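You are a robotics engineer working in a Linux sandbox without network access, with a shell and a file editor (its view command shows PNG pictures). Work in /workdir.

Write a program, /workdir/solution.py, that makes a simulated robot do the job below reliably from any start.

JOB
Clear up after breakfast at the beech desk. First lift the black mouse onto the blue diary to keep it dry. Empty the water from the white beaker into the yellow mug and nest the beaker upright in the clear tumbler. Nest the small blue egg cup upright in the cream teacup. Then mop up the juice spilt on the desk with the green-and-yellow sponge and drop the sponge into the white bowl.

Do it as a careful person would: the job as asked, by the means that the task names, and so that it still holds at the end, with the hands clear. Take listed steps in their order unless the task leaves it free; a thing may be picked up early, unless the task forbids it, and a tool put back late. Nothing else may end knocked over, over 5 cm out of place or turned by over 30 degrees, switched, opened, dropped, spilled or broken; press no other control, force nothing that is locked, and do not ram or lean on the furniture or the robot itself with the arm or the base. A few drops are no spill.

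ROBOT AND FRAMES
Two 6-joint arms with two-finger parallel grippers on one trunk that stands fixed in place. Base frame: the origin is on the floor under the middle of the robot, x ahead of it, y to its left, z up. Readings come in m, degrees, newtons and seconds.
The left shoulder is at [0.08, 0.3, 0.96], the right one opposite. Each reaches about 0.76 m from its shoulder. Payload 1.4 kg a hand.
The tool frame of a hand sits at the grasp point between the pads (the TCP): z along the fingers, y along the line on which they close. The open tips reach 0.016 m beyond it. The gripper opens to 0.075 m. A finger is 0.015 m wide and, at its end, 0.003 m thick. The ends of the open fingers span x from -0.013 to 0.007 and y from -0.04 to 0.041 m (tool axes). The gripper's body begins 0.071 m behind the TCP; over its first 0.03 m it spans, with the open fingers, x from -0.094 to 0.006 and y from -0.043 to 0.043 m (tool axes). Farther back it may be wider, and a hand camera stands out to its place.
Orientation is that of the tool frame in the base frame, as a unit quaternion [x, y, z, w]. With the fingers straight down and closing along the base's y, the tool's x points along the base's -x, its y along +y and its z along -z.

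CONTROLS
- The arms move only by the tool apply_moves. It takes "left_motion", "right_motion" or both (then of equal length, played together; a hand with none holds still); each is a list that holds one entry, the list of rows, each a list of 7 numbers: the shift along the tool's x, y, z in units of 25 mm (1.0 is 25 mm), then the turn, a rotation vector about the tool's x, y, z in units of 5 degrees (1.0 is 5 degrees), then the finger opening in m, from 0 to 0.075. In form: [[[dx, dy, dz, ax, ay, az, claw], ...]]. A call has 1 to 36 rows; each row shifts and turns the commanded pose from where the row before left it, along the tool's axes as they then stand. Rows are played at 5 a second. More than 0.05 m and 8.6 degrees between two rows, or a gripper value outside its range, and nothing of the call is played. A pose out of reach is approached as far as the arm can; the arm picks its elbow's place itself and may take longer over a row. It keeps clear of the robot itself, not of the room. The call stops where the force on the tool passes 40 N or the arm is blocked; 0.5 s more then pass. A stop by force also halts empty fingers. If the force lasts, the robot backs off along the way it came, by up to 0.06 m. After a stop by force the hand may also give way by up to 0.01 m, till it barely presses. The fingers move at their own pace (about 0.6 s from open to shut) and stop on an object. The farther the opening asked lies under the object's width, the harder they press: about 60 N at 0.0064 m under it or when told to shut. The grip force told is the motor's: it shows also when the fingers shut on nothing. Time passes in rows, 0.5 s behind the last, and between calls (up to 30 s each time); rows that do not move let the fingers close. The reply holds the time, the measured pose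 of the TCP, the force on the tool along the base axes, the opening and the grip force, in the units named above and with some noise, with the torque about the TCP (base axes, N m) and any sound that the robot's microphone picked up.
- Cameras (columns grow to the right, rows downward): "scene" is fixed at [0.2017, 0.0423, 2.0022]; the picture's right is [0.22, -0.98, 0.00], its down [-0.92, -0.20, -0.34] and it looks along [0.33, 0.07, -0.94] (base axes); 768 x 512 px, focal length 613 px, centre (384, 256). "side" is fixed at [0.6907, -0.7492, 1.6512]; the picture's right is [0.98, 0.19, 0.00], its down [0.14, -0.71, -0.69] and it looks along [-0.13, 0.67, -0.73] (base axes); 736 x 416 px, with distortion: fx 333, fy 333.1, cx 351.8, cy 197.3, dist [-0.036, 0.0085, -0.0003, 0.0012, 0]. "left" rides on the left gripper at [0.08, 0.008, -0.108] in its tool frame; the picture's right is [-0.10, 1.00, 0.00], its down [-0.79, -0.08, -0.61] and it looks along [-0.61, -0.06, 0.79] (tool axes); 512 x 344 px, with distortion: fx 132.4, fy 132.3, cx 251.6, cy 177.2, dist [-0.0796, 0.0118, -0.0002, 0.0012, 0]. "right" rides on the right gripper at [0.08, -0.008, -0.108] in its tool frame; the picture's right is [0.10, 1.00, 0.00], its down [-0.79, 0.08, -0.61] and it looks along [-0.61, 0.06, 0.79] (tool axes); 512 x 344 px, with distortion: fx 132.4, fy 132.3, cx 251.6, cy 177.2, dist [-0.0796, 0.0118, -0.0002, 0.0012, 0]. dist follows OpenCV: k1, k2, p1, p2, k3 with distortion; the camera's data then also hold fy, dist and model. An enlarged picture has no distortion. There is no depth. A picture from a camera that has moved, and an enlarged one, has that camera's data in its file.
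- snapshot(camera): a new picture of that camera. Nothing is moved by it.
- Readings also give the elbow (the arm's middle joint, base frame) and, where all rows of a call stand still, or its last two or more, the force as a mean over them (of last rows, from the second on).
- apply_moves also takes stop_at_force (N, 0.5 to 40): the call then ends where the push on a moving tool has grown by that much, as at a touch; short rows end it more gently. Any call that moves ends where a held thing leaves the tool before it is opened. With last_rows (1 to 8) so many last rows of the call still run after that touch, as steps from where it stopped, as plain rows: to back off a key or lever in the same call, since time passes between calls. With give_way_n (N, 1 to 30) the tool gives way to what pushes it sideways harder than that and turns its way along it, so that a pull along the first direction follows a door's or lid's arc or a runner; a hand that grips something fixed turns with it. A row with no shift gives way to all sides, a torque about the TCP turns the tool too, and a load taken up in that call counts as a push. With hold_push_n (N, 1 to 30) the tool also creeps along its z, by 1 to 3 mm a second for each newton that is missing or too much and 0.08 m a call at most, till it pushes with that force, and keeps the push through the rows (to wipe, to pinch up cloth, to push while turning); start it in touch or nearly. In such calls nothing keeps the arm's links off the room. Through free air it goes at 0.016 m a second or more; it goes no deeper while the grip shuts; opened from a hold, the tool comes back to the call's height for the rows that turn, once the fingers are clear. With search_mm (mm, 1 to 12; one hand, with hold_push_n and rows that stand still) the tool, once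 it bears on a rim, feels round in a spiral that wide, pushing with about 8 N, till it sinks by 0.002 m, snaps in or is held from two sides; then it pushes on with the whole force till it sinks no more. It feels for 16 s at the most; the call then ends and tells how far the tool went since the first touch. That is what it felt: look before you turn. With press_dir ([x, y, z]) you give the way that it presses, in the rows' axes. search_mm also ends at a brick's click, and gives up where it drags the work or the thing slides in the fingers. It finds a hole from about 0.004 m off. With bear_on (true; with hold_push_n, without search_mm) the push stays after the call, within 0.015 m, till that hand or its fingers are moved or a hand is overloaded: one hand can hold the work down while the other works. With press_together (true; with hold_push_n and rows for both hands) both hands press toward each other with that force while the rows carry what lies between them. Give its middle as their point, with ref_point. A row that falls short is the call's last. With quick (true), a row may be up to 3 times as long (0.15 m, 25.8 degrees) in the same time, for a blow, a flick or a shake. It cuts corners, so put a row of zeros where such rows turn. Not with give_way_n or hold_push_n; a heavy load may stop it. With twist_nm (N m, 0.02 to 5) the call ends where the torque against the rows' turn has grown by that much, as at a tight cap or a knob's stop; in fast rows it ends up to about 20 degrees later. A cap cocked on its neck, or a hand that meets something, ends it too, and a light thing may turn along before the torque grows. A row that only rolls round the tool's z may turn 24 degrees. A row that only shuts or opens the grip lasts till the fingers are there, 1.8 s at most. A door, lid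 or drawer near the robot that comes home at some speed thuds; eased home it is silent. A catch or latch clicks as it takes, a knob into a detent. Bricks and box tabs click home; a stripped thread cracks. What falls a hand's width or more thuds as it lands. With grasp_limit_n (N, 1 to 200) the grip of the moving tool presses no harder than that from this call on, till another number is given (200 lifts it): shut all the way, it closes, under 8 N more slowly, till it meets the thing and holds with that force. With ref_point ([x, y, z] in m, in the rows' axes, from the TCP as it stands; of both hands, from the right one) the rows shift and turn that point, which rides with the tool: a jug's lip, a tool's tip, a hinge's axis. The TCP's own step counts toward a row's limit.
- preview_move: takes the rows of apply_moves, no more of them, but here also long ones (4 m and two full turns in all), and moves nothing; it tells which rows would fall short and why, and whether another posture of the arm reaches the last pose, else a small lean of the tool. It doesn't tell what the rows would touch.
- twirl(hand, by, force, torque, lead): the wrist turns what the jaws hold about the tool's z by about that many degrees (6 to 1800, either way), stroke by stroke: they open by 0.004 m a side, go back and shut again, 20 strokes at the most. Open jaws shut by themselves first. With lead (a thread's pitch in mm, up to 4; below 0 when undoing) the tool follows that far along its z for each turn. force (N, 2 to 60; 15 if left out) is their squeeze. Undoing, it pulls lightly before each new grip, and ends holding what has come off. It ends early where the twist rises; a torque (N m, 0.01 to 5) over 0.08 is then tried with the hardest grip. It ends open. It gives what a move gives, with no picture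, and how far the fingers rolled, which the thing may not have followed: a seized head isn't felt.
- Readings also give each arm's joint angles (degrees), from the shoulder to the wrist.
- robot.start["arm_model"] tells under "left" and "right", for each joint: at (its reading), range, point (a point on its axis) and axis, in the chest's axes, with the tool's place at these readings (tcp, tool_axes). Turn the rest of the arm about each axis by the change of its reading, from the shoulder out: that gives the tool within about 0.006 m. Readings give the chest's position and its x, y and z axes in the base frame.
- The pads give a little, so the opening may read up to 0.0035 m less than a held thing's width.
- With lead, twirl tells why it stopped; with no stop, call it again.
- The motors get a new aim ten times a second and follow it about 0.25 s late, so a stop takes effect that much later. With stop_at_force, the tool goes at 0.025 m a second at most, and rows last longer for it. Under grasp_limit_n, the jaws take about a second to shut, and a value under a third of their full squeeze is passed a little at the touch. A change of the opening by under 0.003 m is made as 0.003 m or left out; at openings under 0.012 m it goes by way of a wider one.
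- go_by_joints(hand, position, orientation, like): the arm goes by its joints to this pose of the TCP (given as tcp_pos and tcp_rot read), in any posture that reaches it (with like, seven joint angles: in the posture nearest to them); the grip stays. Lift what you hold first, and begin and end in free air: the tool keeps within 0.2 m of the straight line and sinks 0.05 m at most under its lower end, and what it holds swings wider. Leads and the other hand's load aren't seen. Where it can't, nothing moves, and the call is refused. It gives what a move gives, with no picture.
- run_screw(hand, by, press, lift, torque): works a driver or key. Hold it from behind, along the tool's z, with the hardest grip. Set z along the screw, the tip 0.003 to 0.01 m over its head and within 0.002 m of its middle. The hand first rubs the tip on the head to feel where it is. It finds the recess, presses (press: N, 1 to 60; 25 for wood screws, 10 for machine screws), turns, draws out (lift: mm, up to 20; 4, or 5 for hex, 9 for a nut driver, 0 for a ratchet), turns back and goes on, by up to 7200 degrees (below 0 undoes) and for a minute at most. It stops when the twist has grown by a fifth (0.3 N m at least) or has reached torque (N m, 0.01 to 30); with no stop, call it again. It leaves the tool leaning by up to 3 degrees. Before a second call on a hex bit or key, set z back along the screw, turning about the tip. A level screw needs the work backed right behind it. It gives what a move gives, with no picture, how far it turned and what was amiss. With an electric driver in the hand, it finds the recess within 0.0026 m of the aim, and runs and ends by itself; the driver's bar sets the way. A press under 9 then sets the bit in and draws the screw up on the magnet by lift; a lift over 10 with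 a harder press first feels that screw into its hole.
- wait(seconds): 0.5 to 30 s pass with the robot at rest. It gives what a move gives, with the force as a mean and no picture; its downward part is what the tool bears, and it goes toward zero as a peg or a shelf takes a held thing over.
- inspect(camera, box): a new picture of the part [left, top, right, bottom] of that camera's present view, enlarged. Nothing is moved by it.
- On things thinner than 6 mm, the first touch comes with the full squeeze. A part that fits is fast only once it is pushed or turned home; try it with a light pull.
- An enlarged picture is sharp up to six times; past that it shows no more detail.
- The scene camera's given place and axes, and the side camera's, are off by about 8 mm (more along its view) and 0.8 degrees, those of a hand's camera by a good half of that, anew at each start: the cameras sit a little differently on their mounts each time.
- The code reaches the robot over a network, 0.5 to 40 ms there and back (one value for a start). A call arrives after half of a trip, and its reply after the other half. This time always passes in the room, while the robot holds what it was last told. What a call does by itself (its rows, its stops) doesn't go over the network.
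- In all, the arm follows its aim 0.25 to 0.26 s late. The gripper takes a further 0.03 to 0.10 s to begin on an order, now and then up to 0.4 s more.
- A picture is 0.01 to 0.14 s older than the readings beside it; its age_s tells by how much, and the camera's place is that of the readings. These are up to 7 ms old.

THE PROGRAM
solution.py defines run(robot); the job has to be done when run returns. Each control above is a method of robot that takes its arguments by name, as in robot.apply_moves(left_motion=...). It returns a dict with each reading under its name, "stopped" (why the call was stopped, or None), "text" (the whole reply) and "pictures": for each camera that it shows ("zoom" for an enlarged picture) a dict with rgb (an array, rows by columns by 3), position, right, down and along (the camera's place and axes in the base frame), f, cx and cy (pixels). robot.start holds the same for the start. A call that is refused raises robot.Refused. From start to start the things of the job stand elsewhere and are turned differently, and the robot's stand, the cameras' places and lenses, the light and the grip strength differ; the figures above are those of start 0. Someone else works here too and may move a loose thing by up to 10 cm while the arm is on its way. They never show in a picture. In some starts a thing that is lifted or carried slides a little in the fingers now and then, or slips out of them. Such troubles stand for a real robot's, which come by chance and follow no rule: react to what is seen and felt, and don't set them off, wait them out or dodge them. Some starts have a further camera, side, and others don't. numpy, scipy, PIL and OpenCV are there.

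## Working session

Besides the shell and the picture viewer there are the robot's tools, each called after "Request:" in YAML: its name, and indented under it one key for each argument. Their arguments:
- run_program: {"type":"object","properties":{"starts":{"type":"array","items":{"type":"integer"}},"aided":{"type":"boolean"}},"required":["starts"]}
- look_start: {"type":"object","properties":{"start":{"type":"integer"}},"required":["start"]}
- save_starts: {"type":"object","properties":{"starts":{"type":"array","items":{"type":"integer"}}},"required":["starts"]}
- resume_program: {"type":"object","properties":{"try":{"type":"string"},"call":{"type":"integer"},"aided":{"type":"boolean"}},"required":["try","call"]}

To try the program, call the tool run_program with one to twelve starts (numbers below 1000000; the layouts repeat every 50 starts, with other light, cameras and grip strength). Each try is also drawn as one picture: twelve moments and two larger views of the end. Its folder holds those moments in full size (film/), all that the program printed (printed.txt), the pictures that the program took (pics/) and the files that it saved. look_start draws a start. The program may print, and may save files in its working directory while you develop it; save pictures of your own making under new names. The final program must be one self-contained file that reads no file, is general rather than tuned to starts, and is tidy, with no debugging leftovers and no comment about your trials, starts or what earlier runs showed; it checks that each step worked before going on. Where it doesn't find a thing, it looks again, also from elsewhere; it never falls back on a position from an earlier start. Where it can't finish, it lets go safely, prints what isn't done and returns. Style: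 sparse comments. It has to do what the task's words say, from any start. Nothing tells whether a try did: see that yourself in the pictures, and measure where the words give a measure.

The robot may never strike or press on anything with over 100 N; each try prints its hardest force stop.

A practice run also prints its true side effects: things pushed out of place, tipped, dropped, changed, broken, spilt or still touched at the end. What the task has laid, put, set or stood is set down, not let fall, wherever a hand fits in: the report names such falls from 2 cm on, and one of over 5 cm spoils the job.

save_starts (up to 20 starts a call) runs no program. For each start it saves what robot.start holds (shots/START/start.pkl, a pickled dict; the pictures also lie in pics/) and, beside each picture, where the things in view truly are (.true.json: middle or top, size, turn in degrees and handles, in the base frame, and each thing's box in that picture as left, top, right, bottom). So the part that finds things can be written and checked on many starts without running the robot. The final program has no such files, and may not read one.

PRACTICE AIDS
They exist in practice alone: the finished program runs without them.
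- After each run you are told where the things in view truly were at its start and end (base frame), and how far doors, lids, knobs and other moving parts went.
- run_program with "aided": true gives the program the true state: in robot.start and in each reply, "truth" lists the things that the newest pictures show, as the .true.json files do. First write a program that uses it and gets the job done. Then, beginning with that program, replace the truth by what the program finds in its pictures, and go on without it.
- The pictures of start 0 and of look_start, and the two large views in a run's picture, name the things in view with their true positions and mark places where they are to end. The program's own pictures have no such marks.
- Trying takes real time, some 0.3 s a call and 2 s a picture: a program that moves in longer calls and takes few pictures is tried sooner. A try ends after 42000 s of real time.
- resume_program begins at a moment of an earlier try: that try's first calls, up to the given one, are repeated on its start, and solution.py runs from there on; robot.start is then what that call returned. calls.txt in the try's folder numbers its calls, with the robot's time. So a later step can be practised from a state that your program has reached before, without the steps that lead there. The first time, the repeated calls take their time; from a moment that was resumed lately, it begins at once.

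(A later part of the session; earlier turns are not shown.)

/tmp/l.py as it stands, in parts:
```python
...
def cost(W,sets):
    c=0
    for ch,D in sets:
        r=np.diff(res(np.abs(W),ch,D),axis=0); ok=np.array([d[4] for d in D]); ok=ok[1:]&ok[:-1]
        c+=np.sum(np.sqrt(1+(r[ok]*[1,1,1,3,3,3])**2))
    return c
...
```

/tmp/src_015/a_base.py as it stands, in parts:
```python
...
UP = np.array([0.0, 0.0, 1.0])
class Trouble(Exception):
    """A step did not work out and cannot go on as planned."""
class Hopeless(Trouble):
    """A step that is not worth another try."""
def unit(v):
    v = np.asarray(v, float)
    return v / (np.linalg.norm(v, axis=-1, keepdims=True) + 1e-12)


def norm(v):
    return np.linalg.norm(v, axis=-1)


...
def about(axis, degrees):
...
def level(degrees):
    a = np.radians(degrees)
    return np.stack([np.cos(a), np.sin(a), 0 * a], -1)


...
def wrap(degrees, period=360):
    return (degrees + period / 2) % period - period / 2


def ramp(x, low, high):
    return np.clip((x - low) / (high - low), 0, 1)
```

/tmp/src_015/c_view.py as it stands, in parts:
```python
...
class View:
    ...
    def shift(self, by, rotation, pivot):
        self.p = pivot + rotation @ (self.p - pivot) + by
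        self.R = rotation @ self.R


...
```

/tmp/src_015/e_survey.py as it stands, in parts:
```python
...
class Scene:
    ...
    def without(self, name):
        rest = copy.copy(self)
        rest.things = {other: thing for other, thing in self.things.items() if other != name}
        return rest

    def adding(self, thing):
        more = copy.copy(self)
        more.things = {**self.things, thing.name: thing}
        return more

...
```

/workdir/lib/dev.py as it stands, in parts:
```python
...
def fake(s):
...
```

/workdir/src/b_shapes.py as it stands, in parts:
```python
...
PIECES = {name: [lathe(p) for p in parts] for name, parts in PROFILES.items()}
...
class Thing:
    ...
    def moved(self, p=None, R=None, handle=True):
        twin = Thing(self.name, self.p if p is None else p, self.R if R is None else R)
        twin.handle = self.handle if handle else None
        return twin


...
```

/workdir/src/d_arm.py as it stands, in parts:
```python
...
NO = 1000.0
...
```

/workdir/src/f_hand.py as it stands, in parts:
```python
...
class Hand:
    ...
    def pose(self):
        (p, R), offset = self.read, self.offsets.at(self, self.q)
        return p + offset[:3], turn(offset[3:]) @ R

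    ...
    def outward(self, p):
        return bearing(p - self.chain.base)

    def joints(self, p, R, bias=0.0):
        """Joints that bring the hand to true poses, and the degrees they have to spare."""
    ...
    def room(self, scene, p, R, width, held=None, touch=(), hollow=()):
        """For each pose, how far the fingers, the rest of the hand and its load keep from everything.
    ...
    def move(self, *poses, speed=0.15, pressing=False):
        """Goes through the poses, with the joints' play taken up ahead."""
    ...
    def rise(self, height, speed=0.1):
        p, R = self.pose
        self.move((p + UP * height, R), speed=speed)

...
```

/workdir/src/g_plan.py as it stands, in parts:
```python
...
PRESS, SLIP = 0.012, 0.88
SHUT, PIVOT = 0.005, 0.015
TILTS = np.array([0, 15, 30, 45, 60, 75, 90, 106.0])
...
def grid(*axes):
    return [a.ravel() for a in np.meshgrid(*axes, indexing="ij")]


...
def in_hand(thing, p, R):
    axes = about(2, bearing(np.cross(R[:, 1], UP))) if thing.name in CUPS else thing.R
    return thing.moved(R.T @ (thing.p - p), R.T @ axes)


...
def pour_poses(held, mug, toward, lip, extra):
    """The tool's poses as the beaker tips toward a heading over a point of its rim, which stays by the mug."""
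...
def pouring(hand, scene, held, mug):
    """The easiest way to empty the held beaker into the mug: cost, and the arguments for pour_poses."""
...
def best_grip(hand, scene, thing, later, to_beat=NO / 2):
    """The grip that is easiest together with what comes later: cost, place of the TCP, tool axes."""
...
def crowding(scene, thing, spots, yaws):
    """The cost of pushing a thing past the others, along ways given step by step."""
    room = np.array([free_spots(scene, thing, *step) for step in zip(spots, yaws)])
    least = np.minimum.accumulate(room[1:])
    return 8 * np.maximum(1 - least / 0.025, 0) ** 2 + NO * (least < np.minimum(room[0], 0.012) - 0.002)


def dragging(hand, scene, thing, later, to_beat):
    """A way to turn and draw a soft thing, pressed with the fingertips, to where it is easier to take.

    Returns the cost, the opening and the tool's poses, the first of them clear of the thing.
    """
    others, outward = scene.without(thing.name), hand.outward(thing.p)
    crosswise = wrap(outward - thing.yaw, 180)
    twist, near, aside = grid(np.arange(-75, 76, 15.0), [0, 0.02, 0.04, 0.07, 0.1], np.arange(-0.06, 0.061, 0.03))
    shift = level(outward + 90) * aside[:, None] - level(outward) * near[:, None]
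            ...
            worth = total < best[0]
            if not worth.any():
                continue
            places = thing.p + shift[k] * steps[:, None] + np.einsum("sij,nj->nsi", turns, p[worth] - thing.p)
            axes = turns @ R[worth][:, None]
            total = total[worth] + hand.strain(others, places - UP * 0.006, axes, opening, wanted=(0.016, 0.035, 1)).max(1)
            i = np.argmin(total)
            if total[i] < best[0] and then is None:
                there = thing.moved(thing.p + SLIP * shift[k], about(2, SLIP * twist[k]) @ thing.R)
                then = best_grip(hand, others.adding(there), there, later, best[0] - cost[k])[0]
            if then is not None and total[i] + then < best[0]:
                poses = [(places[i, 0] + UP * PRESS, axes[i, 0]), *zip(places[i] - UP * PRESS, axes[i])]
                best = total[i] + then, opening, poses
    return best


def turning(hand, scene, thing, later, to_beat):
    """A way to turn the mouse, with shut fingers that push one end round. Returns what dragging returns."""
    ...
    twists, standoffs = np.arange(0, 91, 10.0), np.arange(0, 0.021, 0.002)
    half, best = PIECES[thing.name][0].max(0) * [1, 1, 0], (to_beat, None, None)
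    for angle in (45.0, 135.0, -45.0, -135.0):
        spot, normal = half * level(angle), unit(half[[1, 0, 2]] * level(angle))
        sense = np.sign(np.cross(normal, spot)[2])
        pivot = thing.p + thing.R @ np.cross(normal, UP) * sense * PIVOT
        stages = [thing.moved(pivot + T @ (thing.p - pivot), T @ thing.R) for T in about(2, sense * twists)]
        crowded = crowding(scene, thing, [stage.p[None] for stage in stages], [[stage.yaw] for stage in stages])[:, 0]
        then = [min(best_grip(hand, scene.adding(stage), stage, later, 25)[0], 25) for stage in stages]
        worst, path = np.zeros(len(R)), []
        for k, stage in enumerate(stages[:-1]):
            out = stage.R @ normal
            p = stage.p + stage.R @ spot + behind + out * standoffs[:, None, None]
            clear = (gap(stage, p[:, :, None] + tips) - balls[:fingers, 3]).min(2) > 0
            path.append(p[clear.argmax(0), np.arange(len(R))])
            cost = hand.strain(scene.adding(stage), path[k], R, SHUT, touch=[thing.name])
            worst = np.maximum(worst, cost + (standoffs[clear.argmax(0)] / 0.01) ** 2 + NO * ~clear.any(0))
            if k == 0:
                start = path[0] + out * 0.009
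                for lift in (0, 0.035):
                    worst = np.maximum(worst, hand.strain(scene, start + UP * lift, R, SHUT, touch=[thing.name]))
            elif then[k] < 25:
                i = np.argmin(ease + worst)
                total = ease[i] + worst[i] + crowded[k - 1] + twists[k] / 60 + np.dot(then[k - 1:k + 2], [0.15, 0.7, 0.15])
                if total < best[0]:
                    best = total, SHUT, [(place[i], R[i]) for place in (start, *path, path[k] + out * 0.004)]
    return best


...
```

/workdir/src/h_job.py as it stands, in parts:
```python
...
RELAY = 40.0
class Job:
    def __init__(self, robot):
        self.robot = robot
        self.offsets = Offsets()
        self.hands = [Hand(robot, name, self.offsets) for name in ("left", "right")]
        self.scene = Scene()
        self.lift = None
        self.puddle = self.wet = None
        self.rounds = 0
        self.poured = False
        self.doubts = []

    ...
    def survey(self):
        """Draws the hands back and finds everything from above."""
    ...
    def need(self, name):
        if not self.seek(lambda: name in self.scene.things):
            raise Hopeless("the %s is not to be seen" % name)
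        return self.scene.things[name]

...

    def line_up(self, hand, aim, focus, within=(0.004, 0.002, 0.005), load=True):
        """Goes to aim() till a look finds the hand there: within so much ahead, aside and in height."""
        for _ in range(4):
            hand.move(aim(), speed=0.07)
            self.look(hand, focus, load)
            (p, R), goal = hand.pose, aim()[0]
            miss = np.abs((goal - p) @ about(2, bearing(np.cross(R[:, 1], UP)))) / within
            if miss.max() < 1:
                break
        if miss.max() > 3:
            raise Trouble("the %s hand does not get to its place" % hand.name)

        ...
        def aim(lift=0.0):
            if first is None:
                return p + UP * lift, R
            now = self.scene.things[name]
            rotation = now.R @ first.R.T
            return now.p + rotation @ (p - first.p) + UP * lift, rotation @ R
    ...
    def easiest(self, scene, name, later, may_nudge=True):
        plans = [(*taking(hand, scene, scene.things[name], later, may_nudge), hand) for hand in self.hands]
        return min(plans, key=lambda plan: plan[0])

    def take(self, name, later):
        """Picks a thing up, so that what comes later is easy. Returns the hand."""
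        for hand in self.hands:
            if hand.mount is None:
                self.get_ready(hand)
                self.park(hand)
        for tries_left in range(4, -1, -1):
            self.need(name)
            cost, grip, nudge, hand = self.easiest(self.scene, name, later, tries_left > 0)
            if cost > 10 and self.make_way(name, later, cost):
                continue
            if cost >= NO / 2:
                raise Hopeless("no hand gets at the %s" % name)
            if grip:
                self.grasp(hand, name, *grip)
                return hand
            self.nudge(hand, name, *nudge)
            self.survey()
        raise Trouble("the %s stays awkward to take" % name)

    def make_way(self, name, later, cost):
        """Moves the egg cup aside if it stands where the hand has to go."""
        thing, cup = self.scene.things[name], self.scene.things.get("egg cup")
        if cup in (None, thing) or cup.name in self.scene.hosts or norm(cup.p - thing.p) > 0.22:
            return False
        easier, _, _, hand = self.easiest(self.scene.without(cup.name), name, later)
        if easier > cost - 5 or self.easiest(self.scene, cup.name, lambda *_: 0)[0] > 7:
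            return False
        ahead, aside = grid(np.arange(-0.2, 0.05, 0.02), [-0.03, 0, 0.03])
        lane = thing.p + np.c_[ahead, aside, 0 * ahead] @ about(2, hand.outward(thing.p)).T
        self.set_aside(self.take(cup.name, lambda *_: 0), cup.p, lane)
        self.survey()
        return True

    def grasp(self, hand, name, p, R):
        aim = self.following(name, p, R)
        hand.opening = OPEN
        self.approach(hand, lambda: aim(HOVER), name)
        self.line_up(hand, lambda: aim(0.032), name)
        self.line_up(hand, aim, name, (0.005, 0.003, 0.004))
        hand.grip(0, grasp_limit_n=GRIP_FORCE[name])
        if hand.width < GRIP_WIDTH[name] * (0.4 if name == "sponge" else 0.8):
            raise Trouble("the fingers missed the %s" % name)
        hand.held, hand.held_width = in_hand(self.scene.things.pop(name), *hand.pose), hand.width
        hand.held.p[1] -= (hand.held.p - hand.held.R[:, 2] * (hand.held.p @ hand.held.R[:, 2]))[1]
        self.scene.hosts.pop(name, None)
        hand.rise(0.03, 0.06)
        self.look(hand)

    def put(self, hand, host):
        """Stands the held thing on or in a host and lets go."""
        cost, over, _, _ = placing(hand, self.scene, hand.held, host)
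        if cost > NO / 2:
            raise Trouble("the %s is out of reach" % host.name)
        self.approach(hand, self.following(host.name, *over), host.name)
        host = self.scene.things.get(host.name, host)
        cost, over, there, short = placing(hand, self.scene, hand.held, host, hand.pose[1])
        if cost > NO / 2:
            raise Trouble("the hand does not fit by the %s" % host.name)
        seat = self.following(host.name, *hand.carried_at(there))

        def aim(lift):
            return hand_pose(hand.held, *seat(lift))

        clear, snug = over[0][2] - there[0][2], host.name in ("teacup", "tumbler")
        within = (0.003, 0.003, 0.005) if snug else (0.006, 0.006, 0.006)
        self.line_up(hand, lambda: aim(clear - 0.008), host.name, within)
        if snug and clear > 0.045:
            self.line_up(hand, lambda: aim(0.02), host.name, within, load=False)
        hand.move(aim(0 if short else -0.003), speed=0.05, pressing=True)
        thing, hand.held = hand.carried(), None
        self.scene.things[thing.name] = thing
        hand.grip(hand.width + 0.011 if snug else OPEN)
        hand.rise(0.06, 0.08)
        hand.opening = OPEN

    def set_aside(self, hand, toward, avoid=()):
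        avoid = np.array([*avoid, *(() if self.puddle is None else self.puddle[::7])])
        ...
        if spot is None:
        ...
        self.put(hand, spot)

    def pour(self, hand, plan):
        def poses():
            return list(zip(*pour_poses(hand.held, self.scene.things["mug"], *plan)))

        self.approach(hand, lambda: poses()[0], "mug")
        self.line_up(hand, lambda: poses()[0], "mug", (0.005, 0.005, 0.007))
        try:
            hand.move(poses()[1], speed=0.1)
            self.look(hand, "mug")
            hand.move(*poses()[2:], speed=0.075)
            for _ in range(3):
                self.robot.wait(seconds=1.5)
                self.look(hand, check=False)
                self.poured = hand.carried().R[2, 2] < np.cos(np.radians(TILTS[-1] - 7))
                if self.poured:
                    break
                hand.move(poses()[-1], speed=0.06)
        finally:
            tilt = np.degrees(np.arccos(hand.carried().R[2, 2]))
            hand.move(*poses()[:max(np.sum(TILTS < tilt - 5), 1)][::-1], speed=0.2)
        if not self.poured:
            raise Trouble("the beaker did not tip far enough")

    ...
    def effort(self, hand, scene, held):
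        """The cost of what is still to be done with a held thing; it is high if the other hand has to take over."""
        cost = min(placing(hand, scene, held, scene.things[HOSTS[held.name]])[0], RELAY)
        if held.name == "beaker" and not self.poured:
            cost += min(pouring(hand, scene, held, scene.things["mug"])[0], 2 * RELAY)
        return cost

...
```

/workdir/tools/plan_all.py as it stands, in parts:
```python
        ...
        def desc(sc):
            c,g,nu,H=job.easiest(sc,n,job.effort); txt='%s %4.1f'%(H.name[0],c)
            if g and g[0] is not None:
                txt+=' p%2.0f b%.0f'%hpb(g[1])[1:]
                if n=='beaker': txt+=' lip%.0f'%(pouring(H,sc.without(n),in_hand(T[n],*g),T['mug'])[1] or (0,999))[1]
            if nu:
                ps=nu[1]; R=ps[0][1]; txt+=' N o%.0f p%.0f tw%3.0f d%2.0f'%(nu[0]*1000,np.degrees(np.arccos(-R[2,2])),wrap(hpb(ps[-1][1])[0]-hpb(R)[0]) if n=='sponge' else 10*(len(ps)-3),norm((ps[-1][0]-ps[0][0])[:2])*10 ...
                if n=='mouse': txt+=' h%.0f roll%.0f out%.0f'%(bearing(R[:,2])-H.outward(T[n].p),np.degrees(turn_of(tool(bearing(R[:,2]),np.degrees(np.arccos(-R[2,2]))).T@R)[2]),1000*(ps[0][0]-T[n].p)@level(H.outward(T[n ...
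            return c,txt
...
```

```bash
cd /workdir; export OMP_NUM_THREADS=1; cat > /tmp/f.py <<'E'
import sys; sys.path.insert(0,'/workdir/lib'); from dev import *
np.set_printoptions(precision=1)
s=int(sys.argv[1]); sc,L,H=fake(s); T=sc.things; m=T['mouse']
if len(sys.argv)>2: sc=sc.without('egg cup')
job=Job.__new__(Job); job.poured=False; job.hands=[L,H]
c,o,ps=turning(H,sc,m,job.effort,500); print(c,{k:v.p[:2]*1000 for k,v in sc.things.items()})
if ps:
    p=np.array([x[0] for x in ps]); R=np.array([x[1] for x in ps]); q,sp=H.joints(p,R)
    print(np.c_[p*1000,sp,q,1000*H.room(sc.without('mouse'),p,R,o).T[:,:2]])
half=PIECES['mouse'][0].max(0)*[1,1,0]
for angle in (45.0, 135.0, -45.0, -135.0):
    spot, normal = half * level(angle), unit(half[[1, 0, 2]] * level(angle)); sense = np.sign(np.cross(normal, spot)[2])
    pivot = m.p + m.R @ np.cross(normal, UP) * sense * PIVOT
    st=[m.moved(pivot + T @ (m.p - pivot), T @ m.R) for T in about(2, sense * np.arange(0,91,10.))]
    print((m.R@spot)[:2]*1000,(st[6].p-m.p)[:2]*1000,np.array([min(best_grip(H, sc.adding(x), x, job.effort, 25)[0], 25) for x in st]),crowding(sc, m, [x.p[None] for x in st], [[x.yaw] for x in st])[:, 0])
E
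python3 /tmp/f.py 2 x; python3 /tmp/f.py 23 x;  python3 /tmp/f.py 23; python3 /tmp/f.py 1; python3 /tmp/f.py 39
```

```text
12.217794751529722 {'mouse': array([ 706., -203.]), 'diary': array([ 575., -437.]), 'beaker': array([705.,  82.]), 'mug': array([551.5,  61.5]), 'tumbler': array([633., 199.]), 'teacup': array([ 573. , -147.7]), 'sponge': array([750., 293.]), 'bowl': array([645., 468.])}
[[ 744.6 -254.9  812.7    1.7   -4.3   75.4   44.8    2.9   23.8   45.2   19.5   10.1]
 [ 736.4 -251.2  812.7    3.5   -4.    72.3   51.2   -0.5   23.6   45.4   19.5    7.8]
 [ 722.6 -254.3  812.7    6.4   -4.4   68.2   59.6   -4.7   23.9   45.2   19.5   17.2]
 [ 710.4 -255.7  812.7    9.    -4.6   65.1   66.1   -7.9   24.1   45.    19.5   19.3]
 [ 699.6 -256.4  812.7   11.3   -4.8   62.6   71.2  -10.5   24.3   44.9   19.5   19.3]
 [ 687.9 -253.4  812.7   13.8   -4.6   60.    76.5  -13.3   24.1   45.1   19.5   19.3]
 [ 677.8 -250.3  812.7   16.1   -4.3   58.    80.8  -15.6   23.9   45.2   19.5   19.3]
 [ 668.4 -245.4  812.7   18.2   -3.8   56.2   84.6  -17.8   23.5   45.5   19.5   19.3]
 [ 660.  -238.9  812.7   20.1   -3.1   54.6   88.   -19.7   22.9   45.9   19.5   19.3]
 [ 652.9 -231.2  812.7   21.7   -2.3   53.3   90.7  -21.4   22.2   46.4   19.5   19.3]
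 [ 651.9 -235.   812.7   21.9   -2.7   53.2   91.   -21.4   22.5   46.1   19.5   19.4]]
[-26.9  36.9] [  8.8 -12.2] [25.  25.  25.  25.  11.5  7.8  5.7  4.4  3.6  3.4] [   0.     0.     0.     0.3    1.5 1003.3 1004.6 1005.1 1005.1]
[-18.7 -41.7] [ 6.1 13.7] [25.  25.  25.  25.  25.  25.  25.  25.  25.   8.9] [   0.     0.     0.1    0.3    0.8    1.8 1003.3 1003.5 1003.5]
[18.7 41.7] [ -6.1 -13.7] [25.  25.  25.  25.  25.  25.  25.   5.9  2.3  2. ] [0.  0.  0.  0.  0.  0.  0.  0.3 0.8]
[ 26.9 -36.9] [-8.8 12.2] [25.  25.  25.  25.  10.9  8.7  6.5  4.   2.4  4.3] [0.  0.  0.  0.  0.  0.  0.1 0.3 0.5]
9.791640622013071 {'mouse': array([ 708., -189.]), 'diary': array([ 575., -387.]), 'beaker': array([603., 147.]), 'mug': array([656.7,  11. ]), 'tumbler': array([564., 248.]), 'teacup': array([ 563. , -133.8]), 'sponge': array([765., 346.]), 'bowl': array([679., 554.])}
[[ 743.2 -242.   812.7    1.7   -3.2   75.4   44.7    3.    23.9   45.2   19.5   19.3]
 [ 735.2 -238.   812.7    3.5   -2.8   72.3   51.1   -0.3   23.6   45.4   19.5   19.3]
 [ 723.1 -241.4  812.7    6.    -3.2   68.7   58.5   -4.1   24.    45.1   19.5   19.3]
 [ 710.9 -242.5  812.7    8.6   -3.4   65.5   65.2   -7.4   24.1   45.    19.5   19.3]
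 [ 700.  -242.8  812.7   10.9   -3.5   62.9   70.4  -10.1   24.2   45.    19.5   19.3]
 [ 688.4 -239.4  812.7   13.5   -3.2   60.4   75.7  -12.9   24.    45.1   19.5   19.3]
 [ 678.5 -235.9  812.7   15.6   -2.9   58.3   80.   -15.2   23.7   45.3   19.5   19.3]
 [ 669.3 -230.7  812.7   17.7   -2.4   56.5   83.8  -17.4   23.2   45.7   19.5   19.3]
 [ 661.1 -223.9  812.7   19.5   -1.6   55.    87.   -19.2   22.6   46.1   19.5   19.3]
 [ 660.7 -227.9  812.7   19.6   -2.1   55.    87.1  -19.2   23.    45.8   19.5   19.3]]
[ 25.6 -37.8] [-8.4 12.5] [25.  25.  25.  12.2  7.4  5.6  3.8  2.6  2.6  4.5] [0.  0.  0.  0.  0.2 0.6 1.3 1.8 2.2]
[20.1 41. ] [ -6.5 -13.5] [25.  25.  25.  25.  25.  25.  25.  12.   2.8  2.3] [0. 0. 0. 0. 0. 0. 0. 0. 0.]
[-20.1 -41. ] [ 6.5 13.5] [25.  25.  25.  25.  25.  25.  25.  25.  25.   7.1] [   0.     0.1    0.5    1.5    2.8 1003.3 1004.2 1007.3 1008. ]
[-25.6  37.8] [  8.4 -12.5] [25.  25.  25.  25.  11.3  8.   6.2  5.1  4.4  4.2] [   0.     0.     0.8    2.5 1005.1 1007.4 1007.4 1007.4 1007.4]
22.889511101536243 {'mouse': array([ 708., -189.]), 'diary': array([ 575., -387.]), 'beaker': array([603., 147.]), 'mug': array([656.7,  11. ]), 'tumbler': array([564., 248.]), 'egg cup': array([ 559., -236.]), 'teacup': array([ 563. , -133.8]), 'sponge': array([765., 346.]), 'bowl': array([679., 554.])}
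[[ 660.7 -152.8  814.    10.2    7.8   58.    68.9   11.4   35.4  -63.1   10.3    7.1]
 [ 668.8 -156.8  814.     8.6    7.2   59.9   65.1   13.6   35.8  -63.6   18.4   13.1]
 [ 678.7 -153.   814.     6.4    7.5   62.7   59.6   16.2   35.6  -63.3   19.5   18.4]
 [ 687.7 -149.7  814.     4.4    7.7   65.5   54.1   18.8   35.5  -63.1   19.5   21.6]
 [ 697.5 -147.7  814.     2.3    7.8   69.    47.1   22.2   35.4  -63.1   19.5   21.6]
 [ 707.7 -147.3  814.     0.1    7.7   73.5   38.    26.9   35.5  -63.2   19.5   21.6]
 [ 706.1 -143.6  814.     0.4    8.1   72.9   39.3   26.    35.2  -62.8   19.5   21.6]]
[ 25.6 -37.8] [-8.4 12.5] [25.  25.  25.  12.2  7.4  6.4  7.5 25.  25.  25. ] [0.  0.  0.  0.  0.2 0.6 1.3 1.8 2.2]
[20.1 41. ] [ -6.5 -13.5] [25 25 25 25 25 25 25 25 25 25] [0. 0. 0. 0. 0. 0. 0. 0. 0.]
[-20.1 -41. ] [ 6.5 13.5] [25 25 25 25 25 25 25 25 25 25] [   0.     0.1    0.5    1.5    2.8 1003.3 1004.2 1007.3 1008. ]
[-25.6  37.8] [  8.4 -12.5] [25.  25.  25.  25.  11.3  8.   6.3  7.1 20.7 25. ] [   0.     0.     0.8    2.5 1005.1 1007.4 1007.4 1007.4 1007.4]
8.234364929477678 {'mouse': array([ 686., -252.]), 'diary': array([ 575., -387.]), 'beaker': array([589., 162.]), 'mug': array([665.1,  39.7]), 'tumbler': array([588., 265.]), 'egg cup': array([ 597., -241.]), 'teacup': array([664.4, -97.6]), 'sponge': array([720., 327.]), 'bowl': array([662., 578.])}
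[[ 649.9 -304.7  814.4   18.2   -3.5   49.3   84.6    8.8   -4.3   95.7    6.3   21.5]
 [ 656.6 -298.8  814.4   16.8   -2.7   50.7   82.1   10.    -4.8   96.3   10.1   15.5]
 [ 667.2 -299.8  814.4   14.5   -2.8   52.9   77.8   12.1   -4.7   96.2    8.7   16.1]
 [ 677.7 -299.   814.4   12.3   -2.7   55.2   73.3   14.3   -4.8   96.3    8.8   15.4]
 [ 688.  -296.4  814.4   10.1   -2.3   57.6   68.6   16.6   -5.    96.6   10.3   14.9]
 [ 697.6 -292.   814.4    8.1   -1.8   60.    63.8   19.    -5.4   97.    13.9   14.7]
 [ 706.3 -286.   814.4    6.2   -1.1   62.4   59.1   21.3   -5.8   97.6   17.3   14.8]
 [ 714.3 -280.6  814.4    4.5   -0.5   64.8   54.3   23.8   -6.1   98.    19.5   16.5]
 [ 715.  -284.5  814.4    4.4   -1.    65.1   53.8   24.    -5.9   97.7   17.8   19.4]]
[ 30.  -34.4] [-9.8 11.3] [25.  25.  25.  25.  25.  25.  13.6  5.5  2.2  1.6] [   0.     0.     0.     0.     0.3    1.7 1004.3 1007.1 1007.9]
[15.  43.1] [ -4.9 -14.2] [25.  25.  25.  12.5  4.8  3.7  4.2  1.8  1.7  3. ] [   0.     0.1    0.3    0.5    1.9 1003.1 1003.1 1003.1 1003.1]
[-15.  -43.1] [ 4.9 14.2] [25.  25.  25.  25.   9.4  5.6  3.9  4.6  7.1  3.8] [0.  0.  0.  0.  0.  0.  0.5 1.5 2.2]
[-30.   34.4] [  9.8 -11.3] [25.  25.  25.  25.  25.  25.  25.   7.9  3.8  2.2] [0.  0.1 0.1 0.1 0.1 0.1 0.1 0.1 0.1]
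8.193389656874318 {'mouse': array([ 686., -256.]), 'diary': array([ 575., -487.]), 'beaker': array([645.,  54.]), 'mug': array([694.3, -98. ]), 'tumbler': array([544.,  45.]), 'egg cup': array([ 585., -363.]), 'teacup': array([ 557.8, -124.2]), 'sponge': array([726., 257.]), 'bowl': array([572., 528.])}
[[ 640.  -301.5  814.    24.3   -0.3   46.    95.   -13.    -8.5   36.6   10.5    5.7]
 [ 647.7 -296.9  814.    22.7    0.3   47.4   92.3  -11.6   -8.9   36.9   18.4   10.7]
 [ 657.7 -299.4  814.    20.5   -0.    49.2   88.7   -9.9   -8.7   36.7   19.5   10.7]
 [ 666.8 -301.7  814.    18.6   -0.3   50.9   85.4   -8.3   -8.5   36.5   19.5    8.5]
 [ 677.3 -300.9  814.    16.3   -0.2   53.    81.3   -6.3   -8.5   36.6   19.5   11.3]
 [ 687.6 -298.3  814.    14.1    0.1   55.1   77.1   -4.2   -8.8   36.8   19.5   14.5]
 [ 697.2 -293.9  814.    12.1    0.6   57.2   72.9   -2.    -9.1   37.1   19.5   14.5]
 [ 706.  -289.9  814.    10.2    1.    59.3   68.7    0.1   -9.5   37.4   19.5   14.5]
 [ 714.2 -284.4  814.     8.3    1.5   61.4   64.5    2.2   -9.9   37.7   19.5   14.1]
 [ 721.8 -277.5  814.     6.7    2.2   63.5   60.3    4.4  -10.5   38.1   19.5   13.2]
 [ 723.2 -281.2  814.     6.4    1.8   63.9   59.6    4.7  -10.2   37.9   19.5   14.5]]
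[-23.6  39.1] [  7.7 -12.9] [25.  25.  25.  14.3 14.9 25.  15.2  3.2  1.6  1.2] [0.  0.  0.  0.  0.  0.  0.  0.1 0.1]
[-22.2 -39.9] [ 7.2 13.1] [25.  25.  25.  25.  25.  25.  25.   4.8  2.2  1.5] [0. 0. 0. 0. 0. 0. 0. 0. 0.]
[22.2 39.9] [ -7.2 -13.1] [25.  25.  25.  25.  25.  25.   2.8  0.9  0.7  0.7] [0. 0. 0. 0. 0. 0. 0. 0. 0.]
[ 23.6 -39.1] [-7.7 12.9] [25.  25.  20.7 16.1 25.  10.   2.   0.8  0.7  0.7] [0. 0. 0. 0. 0. 0. 0. 0. 0.]
```

```bash
cd /workdir; export OMP_NUM_THREADS=1; cat > /tmp/p2.py <<'E'
import sys; sys.path.insert(0,'/workdir/lib'); from ed import *
rep('src/g_plan.py','''def dragging(''','''def prospect(hand, scene, thing, later):
    """The cost of taking a thing from a new place; where that is high, it is the lower the nearer and straighter it lies."""
    crosswise = wrap(hand.outward(thing.p) - thing.yaw, 180)
    again = 25 + (crosswise / 30) ** 2 + max(norm((thing.p - hand.chain.base)[:2]) - 0.55, 0) / 0.01
    return best_grip(hand, scene.adding(thing), thing, later, again)[0]


def dragging(''')
rep('src/g_plan.py','''                there = thing.moved(thing.p + SLIP * shift[k], about(2, SLIP * twist[k]) @ thing.R)
                then = best_grip(hand, others.adding(there), there, later, best[0] - cost[k])[0]
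''','''                there = thing.moved(thing.p + SLIP * shift[k], about(2, SLIP * twist[k]) @ thing.R)
                then = prospect(hand, scene, there, later)
''')
rep('src/g_plan.py',"then = [min(best_grip(hand, scene.adding(stage), stage, later, 25)[0], 25) for stage in stages]","then = [prospect(hand, scene, stage, later) for stage in stages]")
rep('src/g_plan.py',"            elif then[k] < 25:\n","            elif k > 1:\n")
rep('src/g_plan.py',"np.dot(then[k - 1:k + 2], [0.15, 0.7, 0.15])","np.dot(then[k - 1:k + 2], [0.1, 0.8, 0.1])")
rep('src/g_plan.py',"LIPS = ","RELIEF = 0.009 * ramp(TILTS, 55, 95)\nLIPS = ")
rep('src/h_job.py','''        def poses():
            return list(zip(*pour_poses(hand.held, self.scene.things["mug"], *plan)))
''','''        def poses():
            p, R = pour_poses(hand.held, self.scene.things["mug"], *plan)
            # The soft arm rises as the beaker gets lighter.
            return list(zip(p - UP * RELIEF[:, None], R))
''')
rep('src/h_job.py',"        self.poured = False\n","        self.poured = self.made_way = False\n        self.worst_pour = 12.0\n")
rep('src/h_job.py','min(pouring(hand, scene, held, scene.things["mug"])[0], 2 * RELAY)','min(pouring(hand, scene, held, scene.things["mug"])[0], self.worst_pour + 8)')
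rep('src/h_job.py','''            if cost > NO / 2:
                return self.set_aside(hand, self.need("mug").p * [1, 0, 1])
''','''            if cost > self.worst_pour:
                self.worst_pour *= 3
                return self.set_aside(hand, self.need("mug").p * [1, 0, 1])
''')
rep('src/h_job.py','''        raise Trouble("the %s stays awkward to take" % name)''','''        raise Hopeless("the %s stays awkward to take" % name)''')
rep('src/h_job.py',"for tries_left in range(4, -1, -1):","for tries_left in range(5, -1, -1):")
sub('src/h_job.py','    def make_way(','    def grasp(','''    def make_way(self, name, later, cost):
        """Moves the egg cup aside if it stands where the hand has to go."""
        thing, cup = self.scene.things[name], self.scene.things.get("egg cup")
        if self.made_way or cup in (None, thing) or cup.name in self.scene.hosts or norm(cup.p - thing.p) > 0.22:
            return False
        easier, _, _, hand = self.easiest(self.scene.without(cup.name), name, later)
        if easier > cost - 8 or self.easiest(self.scene, cup.name, lambda *_: 0)[0] > 7:
            return False
        radius, angle = grid(np.arange(0, 0.17, 0.02), hand.outward(thing.p) + np.arange(120, 241, 10))
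        self.set_aside(self.take(cup.name, lambda *_: 0), cup.p, thing.p + level(angle) * radius[:, None])
        self.made_way = True
        self.survey()
        return True

''')
rep('src/h_job.py','''        self.line_up(hand, lambda: aim(0.032), name)
        self.line_up(hand, aim, name, (0.005, 0.003, 0.004))
''','''        for _ in range(3):
            self.line_up(hand, lambda: aim(0.032), name)
            hand.move(aim(), speed=0.07, pressing=True)
            if hand.pose[0][2] < aim()[0][2] + 0.008:
                break
            hand.rise(0.025, 0.07)
        else:
            raise Trouble("the fingers do not get down round the %s" % name)
        self.line_up(hand, aim, name, (0.005, 0.003, 0.004), there=True)
''')
rep('src/h_job.py','''within=(0.004, 0.002, 0.005), load=True):''','''within=(0.004, 0.002, 0.005), load=True, there=False):''')
rep('src/h_job.py','''        for _ in range(4):
            hand.move(aim(), speed=0.07)
''','''        for count in range(4):
            if count or not there:
                hand.move(aim(), speed=0.07)
''')
rep('tools/plan_all.py',"job.poured=False;","job.poured=False; job.worst_pour=12;")
rep('tools/plan_all.py',"""txt+=' lip%.0f'%(pouring(H,sc.without(n),in_hand(T[n],*g),T['mug'])[1] or (0,999))[1]""","""pc,pl=pouring(H,sc.without(n),in_hand(T[n],*g),T['mug']); txt+=' pour%.1f lip%.0f'%(pc,(pl or (0,999))[1])""")
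E
python3 /tmp/p2.py; seq 0 39 | xargs -P 2 -n 5 python3 tools/plan_all.py | sort -n | awk '/[0-9][0-9]\.[0-9] |bea/'
```

```text
1  | mou r  8.1 N o5 p38 tw 60 d68 h-15 roll90 out-40 | spo l 17.4 N o56 p60 tw 60 d63 6s
2  | mou r 44.0 N o5 p45 tw 50 d57 h15 roll-60 out-49 [no egg: r 12.0 N o5 p60 tw 80 d95 h15 roll60 out30] | spo l 12.9 N o56 p60 tw-30 d106 6s
4  | spo l 11.0 N o30 p55 tw  0 d76 6s
6  | bea r  7.9 p70 b0 pour0.0 lip-45 | spo l  3.5 N o56 p50 tw 45 d68 4s
7  | spo l 13.0 N o56 p35 tw 45 d68 4s
10  | mou r  5.2 N o5 p45 tw 30 d40 h0 roll0 out-4 | bea l 29.6 p65 b0 pour42.8 lip-90 | spo l  5.7 N o30 p55 tw  0 d100 4s
15  | mou r  5.3 N o5 p38 tw 30 d37 h30 roll30 out-52 | bea l  8.1 p70 b0 pour2.2 lip60 | spo l  2.7 N o56 p50 tw-30 d76 4s
17  | bea l 16.7 p75 b0 pour7.9 lip68 | spo l  6.3 N o56 p55 tw-30 d76 4s
23  | mou r 23.8 N o5 p52 tw 40 d46 h45 roll-30 out-40 [no egg: r  9.7 N o5 p60 tw 70 d84 h15 roll60 out26] | spo l 26.5 N o56 p60 tw 45 d110 6s
31  | mou r  3.0 N o5 p30 tw 30 d38 h15 roll-30 out-43 | bea l 11.1 p75 b0 pour2.5 lip-60 | spo l  2.5 N o56 p50 tw-45 d38 4s
37  | mou r  3.3 N o5 p38 tw 70 d76 h0 roll-60 out-47 | bea r  9.6 p75 b0 pour0.5 lip52 | spo l  3.6 N o56 p50 tw 45 d111 5s
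39  | mou r  8.1 N o5 p52 tw 80 d86 h-15 roll30 out-49 | bea r 12.0 p60 b0 pour5.7 lip68 | spo l  5.0 N o56 p55 tw 60 d96 6s
```

```bash
cd /workdir && wc -l src/*.py && ls exp tools runs | head -120
```

```text
   63 src/a_base.py
  112 src/b_shapes.py
  296 src/c_view.py
  118 src/d_arm.py
  264 src/e_survey.py
  272 src/f_hand.py
  313 src/g_plan.py
  481 src/h_job.py
 1919 total
exp:
e1.py
e2.py
e3.py
e4.py
e5.py

runs:
003_start0
004_start0
005_start0
005_start4
005_start7
006_start1
007_start1
007_start12
007_start17
007_start2
007_start23
007_start3
007_start6
007_start9
008_start12
008_start3
008_start9
009_start3
009_start6
010_start3
011_start12
011_start3
011_start5
011_start9
012_start12
013_start12
013_start5
014_start109
014_start159
014_start59
014_start9
015_start1
015_start10
015_start17
015_start2
015_start23
015_start37
015_start4
015_start7

tools:
after.py
brief.sh
mont.py
nudges.py
plan_all.py
playdata.py
relocate.py
surveys.py
```

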